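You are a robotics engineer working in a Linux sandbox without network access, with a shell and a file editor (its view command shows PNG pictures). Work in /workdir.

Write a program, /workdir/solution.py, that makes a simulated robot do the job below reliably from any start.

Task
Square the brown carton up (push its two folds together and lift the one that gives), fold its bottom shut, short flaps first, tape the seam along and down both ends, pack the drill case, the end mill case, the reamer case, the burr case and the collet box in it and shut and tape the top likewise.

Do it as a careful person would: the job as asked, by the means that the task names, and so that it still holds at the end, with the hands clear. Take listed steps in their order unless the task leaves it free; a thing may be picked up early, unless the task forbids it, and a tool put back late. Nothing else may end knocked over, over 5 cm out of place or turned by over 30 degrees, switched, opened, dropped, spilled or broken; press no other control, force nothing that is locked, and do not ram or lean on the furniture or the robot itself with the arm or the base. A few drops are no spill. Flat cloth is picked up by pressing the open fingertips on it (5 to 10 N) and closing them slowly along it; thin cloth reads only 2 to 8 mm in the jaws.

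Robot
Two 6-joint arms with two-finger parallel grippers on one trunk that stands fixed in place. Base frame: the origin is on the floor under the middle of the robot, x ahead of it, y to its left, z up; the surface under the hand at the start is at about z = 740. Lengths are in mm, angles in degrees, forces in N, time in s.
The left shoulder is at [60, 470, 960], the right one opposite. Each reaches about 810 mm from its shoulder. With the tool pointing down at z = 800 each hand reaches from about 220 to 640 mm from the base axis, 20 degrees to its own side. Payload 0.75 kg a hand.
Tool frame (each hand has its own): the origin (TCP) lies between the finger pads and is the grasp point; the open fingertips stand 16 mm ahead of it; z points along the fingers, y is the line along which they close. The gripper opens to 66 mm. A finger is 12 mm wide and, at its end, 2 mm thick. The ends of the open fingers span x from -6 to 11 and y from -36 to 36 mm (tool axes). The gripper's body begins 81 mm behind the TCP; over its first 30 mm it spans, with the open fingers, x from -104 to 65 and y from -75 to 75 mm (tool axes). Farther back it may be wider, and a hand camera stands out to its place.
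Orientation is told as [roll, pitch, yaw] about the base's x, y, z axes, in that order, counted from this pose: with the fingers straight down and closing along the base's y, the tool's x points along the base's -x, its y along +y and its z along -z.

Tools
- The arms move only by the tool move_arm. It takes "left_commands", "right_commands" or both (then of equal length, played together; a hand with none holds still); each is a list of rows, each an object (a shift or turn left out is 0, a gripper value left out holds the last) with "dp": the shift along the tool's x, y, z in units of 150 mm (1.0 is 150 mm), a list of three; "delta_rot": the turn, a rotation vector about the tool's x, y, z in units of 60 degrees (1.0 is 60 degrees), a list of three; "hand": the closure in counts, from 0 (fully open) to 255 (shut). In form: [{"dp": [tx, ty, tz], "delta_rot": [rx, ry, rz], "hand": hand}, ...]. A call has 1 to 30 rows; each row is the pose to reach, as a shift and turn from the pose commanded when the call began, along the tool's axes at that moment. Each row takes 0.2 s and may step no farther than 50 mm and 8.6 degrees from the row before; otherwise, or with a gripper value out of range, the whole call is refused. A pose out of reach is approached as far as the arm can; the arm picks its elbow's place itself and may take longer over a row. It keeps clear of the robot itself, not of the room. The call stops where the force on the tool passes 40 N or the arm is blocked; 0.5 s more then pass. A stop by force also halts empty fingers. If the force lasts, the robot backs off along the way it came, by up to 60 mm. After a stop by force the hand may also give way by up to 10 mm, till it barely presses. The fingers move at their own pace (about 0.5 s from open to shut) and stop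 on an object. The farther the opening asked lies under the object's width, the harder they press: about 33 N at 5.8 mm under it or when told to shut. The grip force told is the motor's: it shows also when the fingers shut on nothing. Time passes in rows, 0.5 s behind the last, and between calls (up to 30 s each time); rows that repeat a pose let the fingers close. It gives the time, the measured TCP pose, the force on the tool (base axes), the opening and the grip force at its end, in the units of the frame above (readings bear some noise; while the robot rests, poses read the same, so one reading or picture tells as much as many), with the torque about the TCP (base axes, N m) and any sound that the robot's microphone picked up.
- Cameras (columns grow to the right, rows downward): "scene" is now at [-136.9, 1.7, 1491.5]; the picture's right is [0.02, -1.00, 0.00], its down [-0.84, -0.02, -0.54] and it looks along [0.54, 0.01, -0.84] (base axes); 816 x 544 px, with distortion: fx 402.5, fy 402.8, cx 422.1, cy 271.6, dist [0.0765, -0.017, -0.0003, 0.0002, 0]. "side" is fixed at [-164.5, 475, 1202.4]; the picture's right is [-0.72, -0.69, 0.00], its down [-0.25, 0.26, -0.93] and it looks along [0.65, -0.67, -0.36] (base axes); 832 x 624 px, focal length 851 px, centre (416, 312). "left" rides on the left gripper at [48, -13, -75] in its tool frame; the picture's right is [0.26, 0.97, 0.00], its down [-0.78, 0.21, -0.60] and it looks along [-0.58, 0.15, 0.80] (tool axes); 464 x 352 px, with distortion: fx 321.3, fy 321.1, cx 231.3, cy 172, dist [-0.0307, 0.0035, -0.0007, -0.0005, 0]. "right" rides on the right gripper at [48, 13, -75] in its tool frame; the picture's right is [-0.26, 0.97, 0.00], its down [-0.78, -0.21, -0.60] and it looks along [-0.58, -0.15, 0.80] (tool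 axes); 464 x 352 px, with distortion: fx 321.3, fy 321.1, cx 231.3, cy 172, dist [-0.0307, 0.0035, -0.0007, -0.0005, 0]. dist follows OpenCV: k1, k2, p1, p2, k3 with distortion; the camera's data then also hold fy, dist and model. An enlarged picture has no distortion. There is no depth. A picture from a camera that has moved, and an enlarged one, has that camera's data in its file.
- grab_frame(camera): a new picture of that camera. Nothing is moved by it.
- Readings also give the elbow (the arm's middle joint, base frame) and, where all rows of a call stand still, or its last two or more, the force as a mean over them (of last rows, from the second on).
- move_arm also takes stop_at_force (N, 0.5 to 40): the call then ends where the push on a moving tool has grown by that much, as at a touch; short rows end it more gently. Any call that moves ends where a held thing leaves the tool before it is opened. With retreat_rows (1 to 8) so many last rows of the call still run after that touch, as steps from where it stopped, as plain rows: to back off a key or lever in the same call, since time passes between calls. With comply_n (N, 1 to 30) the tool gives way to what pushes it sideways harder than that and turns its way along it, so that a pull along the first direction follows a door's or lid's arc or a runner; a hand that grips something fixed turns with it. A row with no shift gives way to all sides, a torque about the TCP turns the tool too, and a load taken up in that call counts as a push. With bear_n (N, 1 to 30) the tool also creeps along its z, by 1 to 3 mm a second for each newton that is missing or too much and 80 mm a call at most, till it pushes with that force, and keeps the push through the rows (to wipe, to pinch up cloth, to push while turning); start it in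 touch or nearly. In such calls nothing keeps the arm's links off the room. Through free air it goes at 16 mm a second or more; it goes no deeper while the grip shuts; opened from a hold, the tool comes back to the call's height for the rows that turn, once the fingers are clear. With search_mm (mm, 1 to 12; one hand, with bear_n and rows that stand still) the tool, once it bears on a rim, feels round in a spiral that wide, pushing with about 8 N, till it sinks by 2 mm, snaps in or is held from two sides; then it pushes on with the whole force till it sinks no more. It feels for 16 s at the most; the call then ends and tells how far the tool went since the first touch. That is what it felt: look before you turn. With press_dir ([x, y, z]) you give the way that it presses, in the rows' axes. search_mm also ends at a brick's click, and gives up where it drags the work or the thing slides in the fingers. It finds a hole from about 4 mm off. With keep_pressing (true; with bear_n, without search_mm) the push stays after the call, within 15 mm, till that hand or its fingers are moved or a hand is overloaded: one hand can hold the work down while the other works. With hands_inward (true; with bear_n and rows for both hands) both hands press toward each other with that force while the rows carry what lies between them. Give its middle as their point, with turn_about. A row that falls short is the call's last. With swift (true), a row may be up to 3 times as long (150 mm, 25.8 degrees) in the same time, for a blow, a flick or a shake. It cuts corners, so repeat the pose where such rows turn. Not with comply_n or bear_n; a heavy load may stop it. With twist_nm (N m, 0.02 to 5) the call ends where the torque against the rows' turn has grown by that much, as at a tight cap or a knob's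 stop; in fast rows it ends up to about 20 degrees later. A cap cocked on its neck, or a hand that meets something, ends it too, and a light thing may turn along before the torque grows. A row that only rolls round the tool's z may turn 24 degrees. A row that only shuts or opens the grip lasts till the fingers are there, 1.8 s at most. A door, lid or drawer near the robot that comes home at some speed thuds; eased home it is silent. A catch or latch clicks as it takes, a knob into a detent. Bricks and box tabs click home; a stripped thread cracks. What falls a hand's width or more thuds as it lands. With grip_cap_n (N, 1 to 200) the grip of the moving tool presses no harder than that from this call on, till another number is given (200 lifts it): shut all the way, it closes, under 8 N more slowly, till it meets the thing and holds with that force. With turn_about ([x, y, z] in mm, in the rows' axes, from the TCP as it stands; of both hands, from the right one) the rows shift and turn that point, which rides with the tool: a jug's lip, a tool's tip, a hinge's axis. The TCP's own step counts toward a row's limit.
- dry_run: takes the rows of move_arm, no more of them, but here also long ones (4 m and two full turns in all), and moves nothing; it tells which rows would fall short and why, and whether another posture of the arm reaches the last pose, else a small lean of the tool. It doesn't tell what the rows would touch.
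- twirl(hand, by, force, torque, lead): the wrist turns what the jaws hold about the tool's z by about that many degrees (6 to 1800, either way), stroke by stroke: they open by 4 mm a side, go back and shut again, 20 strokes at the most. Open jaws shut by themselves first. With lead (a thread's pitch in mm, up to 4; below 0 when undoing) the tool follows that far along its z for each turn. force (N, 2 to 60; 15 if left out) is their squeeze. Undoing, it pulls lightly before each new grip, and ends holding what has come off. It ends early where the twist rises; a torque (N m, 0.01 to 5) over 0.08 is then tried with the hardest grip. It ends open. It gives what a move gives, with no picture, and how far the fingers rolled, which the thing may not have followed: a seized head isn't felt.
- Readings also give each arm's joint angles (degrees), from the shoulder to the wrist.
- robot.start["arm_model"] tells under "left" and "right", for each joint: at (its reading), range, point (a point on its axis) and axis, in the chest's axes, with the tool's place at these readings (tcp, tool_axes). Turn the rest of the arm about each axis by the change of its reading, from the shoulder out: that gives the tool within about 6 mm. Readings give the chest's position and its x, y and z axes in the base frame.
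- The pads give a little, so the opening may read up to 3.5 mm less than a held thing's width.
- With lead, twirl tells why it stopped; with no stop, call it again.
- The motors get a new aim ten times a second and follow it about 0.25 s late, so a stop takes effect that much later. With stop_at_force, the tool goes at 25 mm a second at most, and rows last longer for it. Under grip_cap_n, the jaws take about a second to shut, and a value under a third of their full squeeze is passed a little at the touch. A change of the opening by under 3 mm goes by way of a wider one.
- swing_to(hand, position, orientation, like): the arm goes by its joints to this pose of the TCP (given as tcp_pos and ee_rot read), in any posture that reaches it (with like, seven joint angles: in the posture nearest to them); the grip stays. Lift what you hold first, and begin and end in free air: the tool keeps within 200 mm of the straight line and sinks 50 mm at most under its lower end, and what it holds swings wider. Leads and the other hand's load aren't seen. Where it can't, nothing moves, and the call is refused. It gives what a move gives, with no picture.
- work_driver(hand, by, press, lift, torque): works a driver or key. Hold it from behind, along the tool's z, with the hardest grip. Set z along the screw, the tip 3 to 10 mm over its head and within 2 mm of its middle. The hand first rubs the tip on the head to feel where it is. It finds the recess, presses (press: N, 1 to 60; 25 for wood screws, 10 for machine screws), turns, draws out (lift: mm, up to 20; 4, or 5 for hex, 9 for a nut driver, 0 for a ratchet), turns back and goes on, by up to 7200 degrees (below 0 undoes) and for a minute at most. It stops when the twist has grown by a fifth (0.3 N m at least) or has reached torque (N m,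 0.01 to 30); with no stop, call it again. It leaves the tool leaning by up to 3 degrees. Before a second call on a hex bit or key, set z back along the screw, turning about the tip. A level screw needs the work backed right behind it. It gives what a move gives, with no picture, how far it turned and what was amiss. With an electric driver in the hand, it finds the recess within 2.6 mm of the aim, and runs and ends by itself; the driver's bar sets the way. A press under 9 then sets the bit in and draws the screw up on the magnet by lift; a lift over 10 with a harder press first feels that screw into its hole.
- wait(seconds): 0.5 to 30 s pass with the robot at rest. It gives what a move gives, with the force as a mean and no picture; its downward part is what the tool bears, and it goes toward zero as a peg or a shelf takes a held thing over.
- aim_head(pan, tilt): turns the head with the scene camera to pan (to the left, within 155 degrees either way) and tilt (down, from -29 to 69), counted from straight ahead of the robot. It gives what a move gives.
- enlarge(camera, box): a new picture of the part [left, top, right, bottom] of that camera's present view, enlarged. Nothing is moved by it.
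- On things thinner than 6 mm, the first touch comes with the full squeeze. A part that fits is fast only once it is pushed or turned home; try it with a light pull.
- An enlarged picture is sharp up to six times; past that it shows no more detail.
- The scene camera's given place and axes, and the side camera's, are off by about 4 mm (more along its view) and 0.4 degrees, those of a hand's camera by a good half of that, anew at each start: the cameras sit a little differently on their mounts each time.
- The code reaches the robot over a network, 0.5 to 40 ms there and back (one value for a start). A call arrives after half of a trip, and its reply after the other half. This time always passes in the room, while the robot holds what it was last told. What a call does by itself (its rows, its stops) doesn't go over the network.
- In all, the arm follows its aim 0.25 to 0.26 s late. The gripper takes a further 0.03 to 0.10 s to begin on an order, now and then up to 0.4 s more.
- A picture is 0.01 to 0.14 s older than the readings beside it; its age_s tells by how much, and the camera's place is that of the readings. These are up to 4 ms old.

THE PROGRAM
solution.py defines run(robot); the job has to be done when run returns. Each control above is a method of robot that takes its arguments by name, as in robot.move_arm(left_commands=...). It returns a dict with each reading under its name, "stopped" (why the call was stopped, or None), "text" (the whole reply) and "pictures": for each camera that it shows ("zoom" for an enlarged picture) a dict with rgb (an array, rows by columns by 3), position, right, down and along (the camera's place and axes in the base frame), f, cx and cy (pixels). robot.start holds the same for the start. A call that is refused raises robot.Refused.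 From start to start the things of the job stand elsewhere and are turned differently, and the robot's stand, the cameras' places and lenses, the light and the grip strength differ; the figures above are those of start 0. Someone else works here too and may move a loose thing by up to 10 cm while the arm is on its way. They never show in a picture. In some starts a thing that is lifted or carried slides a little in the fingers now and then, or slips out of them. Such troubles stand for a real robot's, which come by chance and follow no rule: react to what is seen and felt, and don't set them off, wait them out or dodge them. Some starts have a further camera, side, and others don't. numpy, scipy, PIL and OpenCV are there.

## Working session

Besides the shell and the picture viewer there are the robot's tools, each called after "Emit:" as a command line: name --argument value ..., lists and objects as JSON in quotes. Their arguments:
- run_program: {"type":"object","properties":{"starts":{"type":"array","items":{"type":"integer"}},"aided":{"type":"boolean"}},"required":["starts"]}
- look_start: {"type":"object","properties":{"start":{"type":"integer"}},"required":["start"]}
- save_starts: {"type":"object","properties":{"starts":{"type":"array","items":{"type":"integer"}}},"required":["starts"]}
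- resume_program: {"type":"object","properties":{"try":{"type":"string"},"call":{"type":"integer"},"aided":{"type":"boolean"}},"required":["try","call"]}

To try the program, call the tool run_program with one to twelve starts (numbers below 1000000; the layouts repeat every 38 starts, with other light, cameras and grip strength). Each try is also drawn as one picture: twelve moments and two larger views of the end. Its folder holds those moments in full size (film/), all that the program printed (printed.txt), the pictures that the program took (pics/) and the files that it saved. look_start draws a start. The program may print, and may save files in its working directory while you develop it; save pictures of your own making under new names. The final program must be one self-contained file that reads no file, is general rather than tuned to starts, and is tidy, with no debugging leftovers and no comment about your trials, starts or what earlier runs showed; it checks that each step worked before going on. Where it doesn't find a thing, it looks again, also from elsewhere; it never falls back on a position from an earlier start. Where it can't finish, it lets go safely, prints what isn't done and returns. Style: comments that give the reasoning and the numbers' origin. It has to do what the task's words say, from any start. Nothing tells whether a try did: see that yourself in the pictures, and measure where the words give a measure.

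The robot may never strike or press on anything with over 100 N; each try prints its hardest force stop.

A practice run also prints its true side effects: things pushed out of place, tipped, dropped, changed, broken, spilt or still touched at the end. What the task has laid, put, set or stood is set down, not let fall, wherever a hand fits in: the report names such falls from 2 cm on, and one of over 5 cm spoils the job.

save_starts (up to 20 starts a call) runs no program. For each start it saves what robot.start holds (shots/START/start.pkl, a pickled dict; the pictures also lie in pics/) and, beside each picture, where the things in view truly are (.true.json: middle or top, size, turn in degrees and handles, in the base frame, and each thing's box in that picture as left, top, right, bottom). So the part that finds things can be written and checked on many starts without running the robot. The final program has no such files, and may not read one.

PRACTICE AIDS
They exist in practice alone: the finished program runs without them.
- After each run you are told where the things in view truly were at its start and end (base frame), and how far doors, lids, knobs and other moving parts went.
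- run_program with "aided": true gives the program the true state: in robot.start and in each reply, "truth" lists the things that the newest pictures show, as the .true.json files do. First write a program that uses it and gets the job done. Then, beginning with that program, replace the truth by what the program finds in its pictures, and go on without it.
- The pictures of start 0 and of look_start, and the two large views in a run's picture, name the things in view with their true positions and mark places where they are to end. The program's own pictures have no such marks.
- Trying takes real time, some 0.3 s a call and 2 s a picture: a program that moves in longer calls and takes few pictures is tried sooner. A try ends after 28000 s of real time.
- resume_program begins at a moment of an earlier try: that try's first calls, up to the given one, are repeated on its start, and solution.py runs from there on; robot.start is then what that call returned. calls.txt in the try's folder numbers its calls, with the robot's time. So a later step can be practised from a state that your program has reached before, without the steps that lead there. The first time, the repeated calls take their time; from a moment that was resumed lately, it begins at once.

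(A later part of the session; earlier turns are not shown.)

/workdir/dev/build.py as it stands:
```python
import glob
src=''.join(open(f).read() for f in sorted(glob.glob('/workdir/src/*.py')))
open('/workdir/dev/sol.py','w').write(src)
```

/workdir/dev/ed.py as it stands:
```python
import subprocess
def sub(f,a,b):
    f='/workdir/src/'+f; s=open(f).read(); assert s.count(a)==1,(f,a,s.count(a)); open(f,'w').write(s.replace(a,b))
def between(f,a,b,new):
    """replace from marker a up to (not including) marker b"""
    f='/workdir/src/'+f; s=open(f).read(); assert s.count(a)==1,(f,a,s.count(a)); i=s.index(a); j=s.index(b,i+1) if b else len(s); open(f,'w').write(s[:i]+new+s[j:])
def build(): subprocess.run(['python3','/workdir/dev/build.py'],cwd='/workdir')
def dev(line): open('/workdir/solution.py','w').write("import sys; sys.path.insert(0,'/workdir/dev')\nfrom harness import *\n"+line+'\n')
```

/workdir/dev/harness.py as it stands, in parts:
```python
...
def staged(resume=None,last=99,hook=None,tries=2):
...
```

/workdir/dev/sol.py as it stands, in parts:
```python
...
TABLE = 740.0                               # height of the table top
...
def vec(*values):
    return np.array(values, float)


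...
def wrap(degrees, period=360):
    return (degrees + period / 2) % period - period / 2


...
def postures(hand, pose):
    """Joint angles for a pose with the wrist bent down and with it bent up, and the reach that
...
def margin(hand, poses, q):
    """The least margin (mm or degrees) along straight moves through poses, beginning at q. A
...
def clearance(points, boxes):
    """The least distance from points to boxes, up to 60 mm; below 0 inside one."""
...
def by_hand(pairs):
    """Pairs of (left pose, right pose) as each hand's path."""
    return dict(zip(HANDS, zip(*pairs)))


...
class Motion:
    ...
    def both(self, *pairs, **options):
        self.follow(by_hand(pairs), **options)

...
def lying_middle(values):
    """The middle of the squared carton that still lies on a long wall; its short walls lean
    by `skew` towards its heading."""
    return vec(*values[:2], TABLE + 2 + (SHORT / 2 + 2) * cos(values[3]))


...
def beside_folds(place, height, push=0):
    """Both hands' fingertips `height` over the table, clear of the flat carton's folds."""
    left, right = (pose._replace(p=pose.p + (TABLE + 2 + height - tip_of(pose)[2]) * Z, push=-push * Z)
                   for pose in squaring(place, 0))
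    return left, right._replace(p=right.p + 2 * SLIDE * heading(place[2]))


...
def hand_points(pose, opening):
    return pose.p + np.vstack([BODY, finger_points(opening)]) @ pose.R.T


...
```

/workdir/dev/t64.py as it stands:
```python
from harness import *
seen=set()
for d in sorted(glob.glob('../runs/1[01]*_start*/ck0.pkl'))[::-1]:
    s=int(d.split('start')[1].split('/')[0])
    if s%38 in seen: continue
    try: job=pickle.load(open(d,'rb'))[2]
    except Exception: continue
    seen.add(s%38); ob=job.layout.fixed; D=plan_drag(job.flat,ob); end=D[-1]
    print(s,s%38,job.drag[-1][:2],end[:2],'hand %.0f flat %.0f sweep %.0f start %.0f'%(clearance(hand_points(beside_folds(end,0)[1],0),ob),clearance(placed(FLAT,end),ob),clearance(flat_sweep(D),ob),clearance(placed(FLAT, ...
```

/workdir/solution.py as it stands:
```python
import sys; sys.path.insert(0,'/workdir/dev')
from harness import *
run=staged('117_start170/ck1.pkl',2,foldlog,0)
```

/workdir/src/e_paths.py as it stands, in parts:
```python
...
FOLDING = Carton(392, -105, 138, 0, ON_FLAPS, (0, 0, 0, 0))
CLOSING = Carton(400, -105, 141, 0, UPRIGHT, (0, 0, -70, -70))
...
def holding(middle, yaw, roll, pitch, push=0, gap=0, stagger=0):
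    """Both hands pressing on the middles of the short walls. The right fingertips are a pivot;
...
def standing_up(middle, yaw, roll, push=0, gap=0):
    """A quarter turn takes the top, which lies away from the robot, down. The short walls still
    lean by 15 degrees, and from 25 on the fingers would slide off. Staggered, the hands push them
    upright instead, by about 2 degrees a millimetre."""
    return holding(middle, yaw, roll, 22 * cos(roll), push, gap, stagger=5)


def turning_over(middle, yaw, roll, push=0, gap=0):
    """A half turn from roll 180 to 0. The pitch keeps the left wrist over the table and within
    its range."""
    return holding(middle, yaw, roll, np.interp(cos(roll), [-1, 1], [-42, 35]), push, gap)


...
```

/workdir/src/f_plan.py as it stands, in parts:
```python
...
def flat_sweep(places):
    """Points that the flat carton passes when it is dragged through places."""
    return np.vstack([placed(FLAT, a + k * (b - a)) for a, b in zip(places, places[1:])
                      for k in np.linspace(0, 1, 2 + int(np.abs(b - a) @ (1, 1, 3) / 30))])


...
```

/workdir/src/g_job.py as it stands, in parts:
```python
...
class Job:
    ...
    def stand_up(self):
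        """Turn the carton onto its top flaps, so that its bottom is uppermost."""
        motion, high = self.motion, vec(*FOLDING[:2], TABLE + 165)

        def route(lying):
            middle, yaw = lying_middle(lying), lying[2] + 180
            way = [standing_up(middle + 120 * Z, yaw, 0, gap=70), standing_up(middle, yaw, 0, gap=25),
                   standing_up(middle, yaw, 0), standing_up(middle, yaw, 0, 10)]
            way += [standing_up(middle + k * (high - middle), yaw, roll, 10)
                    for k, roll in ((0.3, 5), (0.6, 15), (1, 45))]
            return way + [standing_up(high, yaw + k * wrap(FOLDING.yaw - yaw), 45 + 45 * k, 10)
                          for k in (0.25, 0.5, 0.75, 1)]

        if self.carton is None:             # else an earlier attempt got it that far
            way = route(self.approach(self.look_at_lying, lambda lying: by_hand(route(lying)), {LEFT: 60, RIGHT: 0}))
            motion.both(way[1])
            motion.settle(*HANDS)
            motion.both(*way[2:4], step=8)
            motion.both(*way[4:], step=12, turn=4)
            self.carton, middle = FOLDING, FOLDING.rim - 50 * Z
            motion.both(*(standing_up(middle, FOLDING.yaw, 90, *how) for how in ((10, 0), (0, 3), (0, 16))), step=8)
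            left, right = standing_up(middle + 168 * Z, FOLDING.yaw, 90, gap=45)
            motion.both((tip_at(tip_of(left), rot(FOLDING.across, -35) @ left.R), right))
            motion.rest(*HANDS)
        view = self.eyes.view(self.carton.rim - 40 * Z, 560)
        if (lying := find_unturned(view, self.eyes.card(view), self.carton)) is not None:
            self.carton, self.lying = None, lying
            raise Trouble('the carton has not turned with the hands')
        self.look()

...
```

View /workdir/view/s.png

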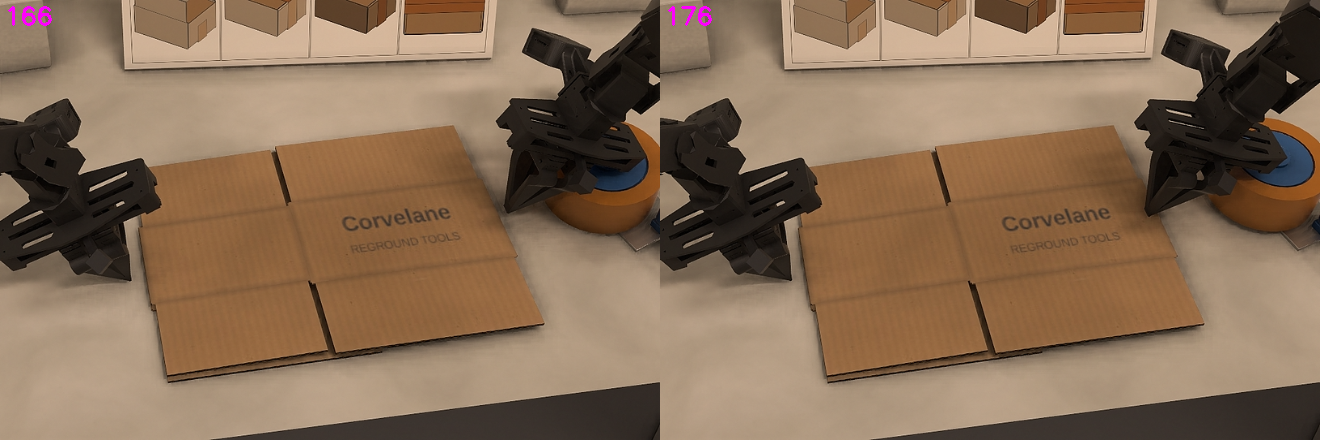

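```bash
cd /workdir/dev; python3 - <<'EOF'
from ed import *
between('f_plan.py','''    for end in (vec(x, y, -90) for y in range(-250''','''    return best[1]


def best_drawing''','''    for end in (vec(x, y, -90) for y in range(-250, -124, 25) for x in (400, 380, 420, 440)):
        worth = min(25, clearance(hand_points(beside_folds(end, 0)[1], 0), obstacles))
        worth -= 0.04 * (end[1] + 250) + 0.03 * abs(end[0] - 400)
        for share in (0.5, 1, 0) if worth + 25 > best[0] else ():
            via = (start + share * (end - start))[:2]
            places = [start, vec(*via, start[2]), vec(*via, -90), end]
            score = worth + min(25, clearance(flat_sweep(places), obstacles))
            best = max(best, (score, places), key=lambda option: option[0])
''')
build()
dev("run=staged('117_start157/ck2.pkl',3,thlog,0)")
EOF
python3 t64.py | awk '$4!=$7 || $5!=$8'; cat simc.py | head -40
```

```text
172 20 [ 380. -250.] [ 400. -125.] hand 41 flat 37 sweep -6 start -6
170 18 [ 400. -225.] [ 380. -125.] hand 30 flat 60 sweep -10 start -10
169 17 [ 380. -250.] [ 400. -200.] hand 31 flat 60 sweep 18 start 18
168 16 [ 400. -250.] [ 400. -175.] hand 34 flat 42 sweep -3 start -3
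160 8 [ 400. -250.] [ 400. -225.] hand 29 flat 60 sweep 8 start 8
158 6 [ 380. -250.] [ 380. -125.] hand 26 flat 60 sweep -19 start -19
156 4 [ 400. -250.] [ 380. -250.] hand 30 flat 60 sweep 18 start 18
154 2 [ 400. -175.] [ 400. -125.] hand 25 flat 60 sweep 5 start 5
153 1 [ 400. -250.] [ 400. -125.] hand 36 flat 60 sweep -10 start -10
106 30 [ 400. -200.] [ 400. -175.] hand 36 flat 37 sweep 15 start 27
"""offline kinematic run of the case handling"""
from tv import *
import re,io,contextlib,traceback
from multiprocessing import Pool
DECK=PLATE._replace(half=PLATE.half+10)
class W: pass
def run1(a):
    run,seed=a; rng=np.random.default_rng(seed); t0=time.process_time()
    job=pickle.load(open(f'../runs/{run}/ck0.pkl','rb'))[2]; L0=job.layout; m=job.motion
    for k,v in dict(grip=None,taped=False,held=None,sunk=NONE,upset=set(),carton=None).items(): setattr(job,k,v)
    for arm in m.arms.values(): arm.guessed=False; arm.load=(0.0,NONE)
    behind=L0.table.behind(); fixed=[DECK]+gun_boxes(job.gun)+behind
    L=job.layout=Layout(L0.table,fixed,traffic(plan_drag(job.flat,fixed),job.gun),{k:vec(*v[:3],0) for k,v in L0.cases.items()})
    true={k:v.copy() for k,v in L.cases.items()}; w=W(); w.held={}; w.packed=set(); w.worst={}; w.log=[]
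    w.carton=[Box(vec(*job.flat[:2],740),rot(Z,job.flat[2]),vec(175,123,10))]
    w.target=list(CASES)[rng.integers(5)] if seed else None; w.cur=None; m.reading=dict(m.reading)
    def note(k,v,ctx):
        if v<w.worst.get(k,(99,))[0]: w.worst[k]=(v,ctx)
    def send(rows,jaws=None,**o):
        ctx=(w.cur or '')[:4]+':'+'>'.join(f.name+str(f.lineno) for f in traceback.extract_stack() if f.filename.endswith('sol.py') and f.name not in('attempt','follow','move'))[-34:]
        for h,rs in rows.items():
            arm=m.arms[h]; op=m.opening(h)
            if jaws and h in jaws and jaws[h]>op: op=min(66,jaws[h])
            for q,push in rs:
                arm.sent=arm.command(q,push); p=chain(h,q)[0]
                c=clearance(carried(BODY,arm.sent),[PLATE]); note('plate',c,ctx); note('reach',postures(h,p)[1]-12,ctx)
                pts=hand_points(p,op); oth=[case_box(n,v) for n,v in true.items() if n!=w.cur and n not in w.packed]
                note('hand-case',clearance(pts,oth),ctx); note('hand-carton',clearance(pts,w.carton),ctx); note('hand-fixed',clearance(pts,gun_boxes(job.gun)+behind),ctx)
                if h in w.held:
                    n,P,R=w.held[h]; s=CASES[n][1]; cp=carried(P+lattice((-s[0]/2,s[0]/2),(-s[1]/2,s[1]/2),(0,s[2]))@R.T,p)
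                    note('case-case',clearance(cp,oth),ctx); note('case-carton',clearance(cp,w.carton),ctx); note('case-fixed',clearance(cp,[PLATE]+gun_boxes(job.gun)+behind),ctx)
            low=hand_points(p,op)[:,2].min()
            if low<TABLE: q=nearest_posture(h,shifted(p,(TABLE-low)*Z),q)[0]
            m.reading[h+'_joint angles']=np.insert(q-arm.zero,2,0)
            if jaws and h in jaws:
                op=min(66,jaws[h])
                if h in w.held and op>CASES[w.held[h][0]][1][1]:
                    n,P,R=w.held.pop(h); c=carried(P,p); true[n]=vec(*c[:2],azimuth((p.R@R)[:,0]),0)
                    if job.carton and np.hypot(*(c-job.carton.rim)[:2])<70: w.packed.add(n)
                    w.log.append(f'{n[0]}{h[0].upper()}>'+('box' if n in w.packed else '%d,%d'%tuple(c[:2])))
```

Emit:
resume_program --try "runs/117_start157" --call 198 --aided true

```text
start 157: the program ran to its end; ended at 476 s after 37 calls; force stops 0; side effects: none; picture: runs/119_start157/film.png
truly, at the start (base frame, mm): brown carton middle [385.0, -185.0, 742.0], turned -90.0 degrees; drill case middle [345.0, 5.0, 751.0], turned 0.0 degrees; brown carton inside top [343.0, -185.0, 818.0], turned -90.0 degrees; end mill case middle [316.0, 162.0, 752.0], turned 98.0 degrees; reamer case middle [591.0, -49.0, 753.0], turned 111.0 degrees; burr case middle [532.0, 224.0, 750.0], turned -44.0 degrees; collet box middle [395.0, 214.0, 764.0], turned -60.0 degrees; brown carton back top flap middle [471.0, -335.0, 751.0], turned to 0.0 degrees (shut 90.0, open 0.0); brown carton back wall middle [385.0, -335.0, 751.0], turned to 178.0 degrees (shut 90.0, open 0.0); brown carton right top flap middle [467.0, -360.0, 744.0], turned to -0.0 degrees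 (shut 90.0, open 0.0); brown carton right wall middle [385.0, -360.0, 744.0], turned to 2.0 degrees (shut 90.0, open 0.0); brown carton back bottom flap middle [299.0, -335.0, 751.0], turned to 0.0 degrees (shut 90.0, open 0.0); brown carton right bottom flap middle [303.0, -360.0, 744.0], turned to -0.0 degrees (shut 90.0, open 0.0); brown carton front top flap middle [471.0, -185.0, 742.0], turned to 0.0 degrees (shut 90.0, open 0.0); brown carton left wall middle [385.0, -160.0, 748.0], turned to 2.0 degrees (shut 90.0, open 0.0); brown carton left bottom flap middle [303.0, -160.0, 748.0], turned to 0.0 degrees (shut 90.0, open 0.0)
truly, at the end (base frame, mm): brown carton middle [286.0, -158.0, 864.0], turned -73.0 degrees; drill case middle [354.0, 255.0, 751.0], turned -89.0 degrees; brown carton inside top [360.0, -136.0, 906.0], turned -73.0 degrees; end mill case middle [442.0, 252.0, 752.0], turned -90.0 degrees; reamer case middle [279.0, 256.0, 753.0], turned -89.0 degrees; burr case middle [532.0, 224.0, 750.0], turned -44.0 degrees; collet box middle [593.0, 288.0, 764.0], turned 92.0 degrees; brown carton right bottom flap middle [389.0, -238.0, 946.0], turned to 1.2 degrees (shut 90.0, open 0.0); brown carton front bottom flap middle [286.0, -158.0, 950.0], turned to 0.2 degrees (shut 90.0, open 0.0); brown carton back bottom flap middle [436.0, -123.0, 950.0], turned to 0.0 degrees (shut 90.0, open 0.0); brown carton right wall middle [390.0, -238.0, 864.0], turned to 86.5 degrees (shut 90.0, open 0.0); brown carton left bottom flap middle [332.0, -43.0, 946.0], turned to 0.0 degrees (shut 90.0, open 0.0); brown carton back wall middle [436.0, -123.0, 864.0], turned to 93.5 degrees (shut 90.0, open 0.0); brown carton right top flap middle [390.0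, -238.0, 782.0], turned to -0.0 degrees (shut 90.0, open 0.0)
truly, parts that move: brown carton back top flap turns from 90 (shut) to 0 (open) degrees: 0 at the start, 0 to 0 on the way, 0 at the end; brown carton back wall turns from 90 (shut) to 0 (open) degrees: 178 at the start, 70.1 to 178 on the way, 93.5 at the end; brown carton right top flap turns from 90 (shut) to 0 (open) degrees: -0 at the start, -0 to -0 on the way, -0 at the end; brown carton right wall turns from 90 (shut) to 0 (open) degrees: 2 at the start, 2 to 109.9 on the way, 86.5 at the end; brown carton back bottom flap turns from 90 (shut) to 0 (open) degrees: 0 at the start, 0 to 0 on the way, 0 at the end; brown carton right bottom flap turns from 90 (shut) to 0 (open) degrees: -0 at the start, -0 to 1.3 on the way, 1.2 at the end; brown carton front top flap turns from 90 (shut) to 0 (open) degrees: 0 at the start, 0 to 0.1 on the way, 0.1 at the end; brown carton left wall turns from 90 (shut) to 0 (open) degrees: 2 at the start, 2 to 109.9 on the way, 86.5 at the end
```

```bash
cd /workdir/dev; cat ../runs/119*/log.txt | tr -s ' ' | cut -c1-190 | head -34
```

```text
[208] t=448 th 73.4 mid [ 424.1 -109.6 815.4] up [1. 0. 0.] tips in box [-101.3 -6. -1.7] [111. -11.4 5.5] lag [-5.7 -3.4 -1.8] [-4.7 2.8 1. ] 0
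[210] t=450 th 73.6 mid [ 426. -109.9 815.8] up [1. 0. 0.] tips in box [-100.3 -6.5 -0.9] [110.5 -11.1 5.4] lag [-6.5 -2.1 -2.5] [-7.3 2.6 0.4] 10
[212] t=452 th 100.6 mid [ 415.3 -107.9 835.6] up [ 1. 0. -0.1] tips in box [-101.7 -6.2 -5. ] [106.2 -11. 6.6] lag [-1.3 -2.2 10. ] [-3.1 -0.9 1.9] 10
[214] t=453 th 101.7 mid [ 408.6 -106.8 861.4] up [ 1. 0. -0.3] tips in box [-102.3 -6.6 -5.6] [105.4 -10.2 4.8] lag [ 1.4 -0.7 11.2] [-3.9 0.1 1.5] 10
[216] t=455 th 105.0 mid [ 402.5 -104.8 900.2] up [ 0.7 0. -0.7] tips in box [-101.9 -5.2 -10.8] [105.4 -6.5 2.5] lag [0.6 1.2 4.9] [-7.6 2.1 2.2] 10
[218] t=457 th 109.9 mid [ 399.4 -105.5 901.5] up [ 0.5 0.1 -0.8] tips in box [-103.4 -4.7 -12. ] [102. -5.2 1.2] lag [3.9 3. 4.1] [-4.4 0. 0.6] 10
[220] t=459 th 109.9 mid [ 397. -106.8 902.5] up [ 0.4 0.2 -0.9] tips in box [-105.5 -3.6 -14.1] [100. -3.5 1.4] lag [8.2 5.8 4.4] [-3.2 -0.8 -0.9] 10
[222] t=461 th 109.9 mid [ 398.8 -106.5 906.1] up [ 0.2 0.1 -1. ] tips in box [-106.6 -1.7 -14.7] [98.1 -1.5 1.8] lag [ 3.5 4.7 -1.3] [-1.6 -0.8 -1.4] 10
[224] t=462 th 92.3 mid [ 364.4 -146.1 866.9] up [-0. -0. -1.] tips in box [-113.8 -45.7 -13.8] [ 18.5 -41.3 84.5] lag [-10.7 -1.5 -5. ] [ 20. -28.4 -2.7] 10
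[226] t=464 th 87.3 mid [ 361. -140. 864.] up [ 0. -0. -1.] tips in box [-107.5 -3.5 -7. ] [26.7 0.3 83.6] lag [-12.3 -1. -5.3] [ 22.1 -28. -1.6] 10
[228] t=466 th 86.5 mid [ 361. -140.5 864. ] up [ 0. 0. -1.] tips in box [-112. 2.3 -18.8] [ 60.4 0.2 100.6] lag [-1.1 0.7 0.2] [-0.6 -2.6 -1.8] 0
[230] t=467 th 86.5 mid [ 361. -140.5 864. ] up [ 0. 0. -1.] tips in box [-122.9 6.6 -26.1] [ 72.3 -1. 109.4] lag [-0.7 1. 4.4] [-2.6 -2.3 -3. ] 0
== [235] 3 stand it bottom up t=474 cpu=6 heard 
 [286.0, -158.0, 864.0] -73.0 90 bbf=0 bw=93.5 fbf=0.2 lbf=0 rbf=1.2 rtf=-0 rw=86.5
 true [ 361. -140.5 863.8] yaw -73.4 up [ 0. -0. -1.] th 86.5 | seen [ 353.6 -143. 106. -4.1 912. -1.5 -0.2 -0.3 0.3]
```

```bash
cd /workdir/dev; python3 - <<'EOF'
from ed import *
sub('e_paths.py','''lean by 15 degrees, and from 25 on the fingers would slide off. Staggered, the hands push them
    upright instead, by about 2 degrees a millimetre."""''','''lean by 15 degrees, and from 20 on either way the fingers slide off. The stagger pushes them
    upright: by a degree a millimetre at 6.5 N, and so little that the hands' errors do no harm."""''')
between('g_job.py','''        motion, high = self.motion, vec(*FOLDING[:2], TABLE + 165)''','''        if self.carton is None: ''','''        motion, high, push = self.motion, vec(*FOLDING[:2], TABLE + 165), 6.5

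        def route(lying):
            middle, yaw = lying_middle(lying), lying[2] + 180
            way = [standing_up(middle + 120 * Z, yaw, 0, gap=70), standing_up(middle, yaw, 0, gap=25),
                   standing_up(middle, yaw, 0), standing_up(middle, yaw, 0, push)]
            way += [standing_up(middle + k * (high - middle), yaw, roll, push)
                    for k, roll in ((0.3, 5), (0.6, 15), (1, 45))]
            return way + [standing_up(high, yaw + k * wrap(FOLDING.yaw - yaw), 45 + 45 * k, push)
                          for k in (0.25, 0.5, 0.75, 1)]

''')
sub('g_job.py','''            motion.both(*(standing_up(middle, FOLDING.yaw, 90, *how) for how in ((10, 0), (0, 3), (0, 16))), step=8)''','''            motion.both(*(standing_up(middle, FOLDING.yaw, 90, *how) for how in ((push, 0), (0, 3), (0, 16))), step=8)''')
build()
dev("run=staged('117_start157/ck2.pkl',3,thlog,0)")
EOF
cat > t65.py <<'EOF'
from harness import *
def route(carton,goal):
    middle, yaw = carton.rim - 35 * Z, carton.yaw
    way = [holding(middle + 160 * Z, yaw, 0, 15, gap=50), turning_over(middle, yaw, 0, gap=25),
           turning_over(middle, yaw, 0), turning_over(middle, yaw, 0, 10)]
    return way + [turning_over(middle + k * (goal.rim - carton.rim), yaw + k * (goal.yaw - yaw), 0, 10) for k in (0.25, 0.5, 0.75, 1)]
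for goal in (FOLDING,CLOSING):
  for x,y in ((392,-105),(355,-145),(430,-145),(430,-60),(355,-60),(352,0)):
    print(x,y,*['%d/%d'%tuple(max(margin(h,P,q) for q in postures(h,P[0])[0]) for h,P in by_hand(route(goal._replace(x=x,y=y,yaw=yaw),goal)).items()) for yaw in range(80,181,10)])
EOF
python3 t65.py
```

```text
392 -105 -9/22 -3/24 -8/20 1/23 -5/25 23/26 24/22 24/16 24/-12 22/-39 12/-64
355 -145 -7/21 -1/22 -8/23 0/24 12/22 23/24 24/25 21/21 23/17 15/4 -27/-17
430 -145 -18/23 -13/25 -22/23 -16/25 -42/26 17/22 22/16 22/-12 23/-40 13/-65 -23/-87
430 -60 -11/24 -3/25 -11/24 -1/26 -9/26 12/20 24/6 25/-27 26/-59 24/-88 22/-113
355 -60 -4/21 2/23 -1/18 8/21 4/23 21/26 25/25 25/21 26/9 24/-20 24/-46
352 0 -2/20 4/23 0/24 8/25 16/26 24/26 25/23 26/17 26/-9 25/-41 25/-70
392 -105 14/14 12/14 16/14 14/14 19/14 21/14 24/13 24/7 19/0 16/-25 5/-50
355 -145 15/14 13/14 17/14 15/14 21/14 24/14 24/14 21/14 16/10 8/5 -15/-3
430 -145 12/14 9/14 13/14 9/14 14/14 23/13 23/7 22/0 16/-26 6/-52 -16/-74
430 -60 13/14 11/14 15/14 13/14 17/14 15/11 24/4 25/-13 22/-45 23/-74 14/-101
355 -60 16/14 14/14 17/14 16/14 21/14 20/14 25/14 26/12 21/5 22/-5 16/-32
352 0 15/14 14/14 17/14 15/14 19/14 23/14 25/14 26/8 24/0 24/-26 21/-56
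```

Emit:
resume_program --try "runs/117_start157" --call 198 --aided true

```text
start 157: the program ran to its end; ended at 475 s after 37 calls; force stops 0; side effects: none; picture: runs/120_start157/film.png
truly, at the start (base frame, mm): brown carton middle [385.0, -185.0, 742.0], turned -90.0 degrees; drill case middle [345.0, 5.0, 751.0], turned 0.0 degrees; brown carton inside top [343.0, -185.0, 818.0], turned -90.0 degrees; end mill case middle [316.0, 162.0, 752.0], turned 98.0 degrees; reamer case middle [591.0, -49.0, 753.0], turned 111.0 degrees; burr case middle [532.0, 224.0, 750.0], turned -44.0 degrees; collet box middle [395.0, 214.0, 764.0], turned -60.0 degrees; brown carton back top flap middle [471.0, -335.0, 751.0], turned to 0.0 degrees (shut 90.0, open 0.0); brown carton back wall middle [385.0, -335.0, 751.0], turned to 178.0 degrees (shut 90.0, open 0.0); brown carton right top flap middle [467.0, -360.0, 744.0], turned to -0.0 degrees (shut 90.0, open 0.0); brown carton right wall middle [385.0, -360.0, 744.0], turned to 2.0 degrees (shut 90.0, open 0.0); brown carton back bottom flap middle [299.0, -335.0, 751.0], turned to 0.0 degrees (shut 90.0, open 0.0); brown carton right bottom flap middle [303.0, -360.0, 744.0], turned to -0.0 degrees (shut 90.0, open 0.0); brown carton front top flap middle [471.0, -185.0, 742.0], turned to 0.0 degrees (shut 90.0, open 0.0); brown carton left wall middle [385.0, -160.0, 748.0], turned to 2.0 degrees (shut 90.0, open 0.0); brown carton left bottom flap middle [303.0, -160.0, 748.0], turned to 0.0 degrees (shut 90.0, open 0.0)
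truly, at the end (base frame, mm): brown carton middle [346.0, -160.0, 864.0], turned -40.0 degrees; drill case middle [354.0, 255.0, 751.0], turned -89.0 degrees; brown carton inside top [395.0, -101.0, 906.0], turned -40.0 degrees; end mill case middle [442.0, 252.0, 752.0], turned -90.0 degrees; reamer case middle [279.0, 256.0, 753.0], turned -89.0 degrees; burr case middle [532.0, 224.0, 750.0], turned -44.0 degrees; collet box middle [593.0, 288.0, 764.0], turned 92.0 degrees; brown carton front bottom flap middle [346.0, -160.0, 950.0], turned to 0.2 degrees (shut 90.0, open 0.0); brown carton right bottom flap middle [476.0, -169.0, 946.0], turned to -0.0 degrees (shut 90.0, open 0.0); brown carton back bottom flap middle [450.0, -47.0, 950.0], turned to 0.0 degrees (shut 90.0, open 0.0); brown carton left bottom flap middle [319.0, -38.0, 946.0], turned to 0.0 degrees (shut 90.0, open 0.0); brown carton right wall middle [476.0, -168.0, 864.0], turned to 87.2 degrees (shut 90.0, open 0.0)
truly, parts that move: brown carton back top flap turns from 90 (shut) to 0 (open) degrees: 0 at the start, 0 to 0 on the way, 0 at the end; brown carton back wall turns from 90 (shut) to 0 (open) degrees: 178 at the start, 91.4 to 178 on the way, 92.8 at the end; brown carton right top flap turns from 90 (shut) to 0 (open) degrees: -0 at the start, -0 to -0 on the way, -0 at the end; brown carton right wall turns from 90 (shut) to 0 (open) degrees: 2 at the start, 2 to 88.6 on the way, 87.2 at the end; brown carton back bottom flap turns from 90 (shut) to 0 (open) degrees: 0 at the start, 0 to 0 on the way, 0 at the end; brown carton right bottom flap turns from 90 (shut) to 0 (open) degrees: -0 at the start, -0 to -0 on the way, -0 at the end; brown carton front top flap turns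 from 90 (shut) to 0 (open) degrees: 0 at the start, 0 to 0.7 on the way, 0.7 at the end; brown carton left wall turns from 90 (shut) to 0 (open) degrees: 2 at the start, 2 to 88.6 on the way, 87.2 at the end
```

```bash
cd /workdir/dev; cat ../runs/120*/log.txt | tr -s ' ' | sed 's/lag.*//' | cut -c1-190 | head -34
```

```text
[208] t=448 th 73.8 mid [ 423.6 -109.9 815.6] up [ 1. 0. -0.] tips in box [-100.9 -6. -1.6] [111.3 -10.4 5.2] 
[210] t=450 th 73.7 mid [ 425.2 -110.4 815.8] up [1. 0. 0.] tips in box [-100.8 -6.4 -1.9] [110.6 -10.9 4.7] 
[212] t=451 th 84.3 mid [ 416.1 -107.4 834.6] up [ 1. 0. -0.1] tips in box [-100.8 -6.6 -1.2] [109.3 -10.2 4.7] 
[214] t=452 th 84.7 mid [ 409.5 -105.6 861. ] up [ 1. 0. -0.2] tips in box [-101.7 -6.9 -3.6] [109.1 -8.9 4.1] 
[216] t=455 th 84.7 mid [ 402.9 -102.8 899.9] up [ 0.7 0. -0.7] tips in box [-101.6 -5.1 -8.2] [109.3 -5.7 -0.1] 
[218] t=457 th 85.1 mid [ 401.6 -103.1 901.4] up [ 0.6 0.1 -0.8] tips in box [-103.6 -5.2 -9.8] [107. -4.2 -1.2] 
[220] t=458 th 85.1 mid [ 399.5 -105.3 901.8] up [ 0.4 0.2 -0.9] tips in box [-106.1 -4. -11.1] [104.4 -2.6 -2.1] 
[222] t=460 th 85.1 mid [ 399.5 -105.6 905.1] up [ 0.2 0.1 -1. ] tips in box [-107.2 -2.5 -11.8] [102.5 -1.6 -1.7] 
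[224] t=462 th 88.0 mid [ 399.7 -105. 907.2] up [ 0. 0. -1.] tips in box [-109.1 -0.8 -11.8] [100.5 0.8 -0.1] 
[226] t=464 th 88.6 mid [ 397.9 -106.1 864.5] up [ 0. 0. -1.] tips in box [-109. 0.3 -10.4] [100.3 0.7 -0. ] 
[228] t=465 th 87.2 mid [ 397.7 -103.4 864. ] up [ 0. 0. -1.] tips in box [-109.5 3.1 -8.1] [103.6 -0.6 -0.2] 
[230] t=466 th 87.2 mid [ 397.7 -103.4 864. ] up [ 0. 0. -1.] tips in box [-121.4 6.8 -5.4] [116.7 -0.7 -0.5] 
== [235] 3 stand it bottom up t=473 cpu=5 heard 
 [346.0, -160.0, 864.0] -40.0 90 bbf=0 fbf=0.2 lbf=0 rbf=-0 rw=87.2
 true [ 397.8 -103.3 863.7] yaw -39.7 up [ 0. -0. -1.] th 87.2 | seen [ 391. -107.4 140.6 -2.7 912. 2.6 -0.3 0.1 -0.9]
```

```bash
cd /workdir; ls; ls dev | head -100; wc -l src/*.py dev/sol.py; mkdir -p bak/120 && cp src/*.py bak/120/; cat dev/ed.py
```

```text
bak
dev
pics
runs
shots
solution.py
src
start0
view
__pycache__
build.py
col.py
crop.py
ds.py
ed.py
ev.py
ev2.py
fake.py
harness.py
hv.py
job.py
kin.py
l.sh
last.py
lib.py
m.sh
n.sh
ortho.py
p.py
plan.py
q.py
q.sh
r.sh
sc.sh
sheet.py
simc.py
simc1.txt
simc2.txt
simc3.txt
sol.py
t1.py
t10.py
t11.py
t12.py
t2.py
t20.py
t21.py
t22.py
t23.py
t24.py
t25.py
t26.py
t27.py
t28.py
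t29.py
t3.py
t30.py
t31.py
t32.py
t33.py
t34.py
t35.py
t36.py
t37.py
t38.py
t4.py
t40.py
t41.py
t42.py
t43.py
t44.py
t45.py
t46.py
t47.py
t48.py
t49.py
t5.py
t50.py
t51.py
t52.py
t53.py
t54.py
t55.py
t56.py
t57.py
t57.txt
t58.py
t59.py
t6.py
t60.py
t61.py
t62.py
t63.py
t64.py
t65.py
t7.py
t8.py
t9.py
te.py
tg.py
tg2.py
tg3.py
tgr.py
tt.py
tv.py
vis.py
x1.py
x2.py
x3.py
   235 src/a_model.py
   281 src/b_arms.py
   570 src/c_vision.py
   113 src/d_eyes.py
   312 src/e_paths.py
   242 src/f_plan.py
   779 src/g_job.py
  2532 dev/sol.py
  5064 total
import subprocess
def sub(f,a,b):
    f='/workdir/src/'+f; s=open(f).read(); assert s.count(a)==1,(f,a,s.count(a)); open(f,'w').write(s.replace(a,b))
def between(f,a,b,new):
    """replace from marker a up to (not including) marker b"""
    f='/workdir/src/'+f; s=open(f).read(); assert s.count(a)==1,(f,a,s.count(a)); i=s.index(a); j=s.index(b,i+1) if b else len(s); open(f,'w').write(s[:i]+new+s[j:])
def build(): subprocess.run(['python3','/workdir/dev/build.py'],cwd='/workdir')
def dev(line): open('/workdir/solution.py','w').write("import sys; sys.path.insert(0,'/workdir/dev')\nfrom harness import *\n"+line+'\n')
```

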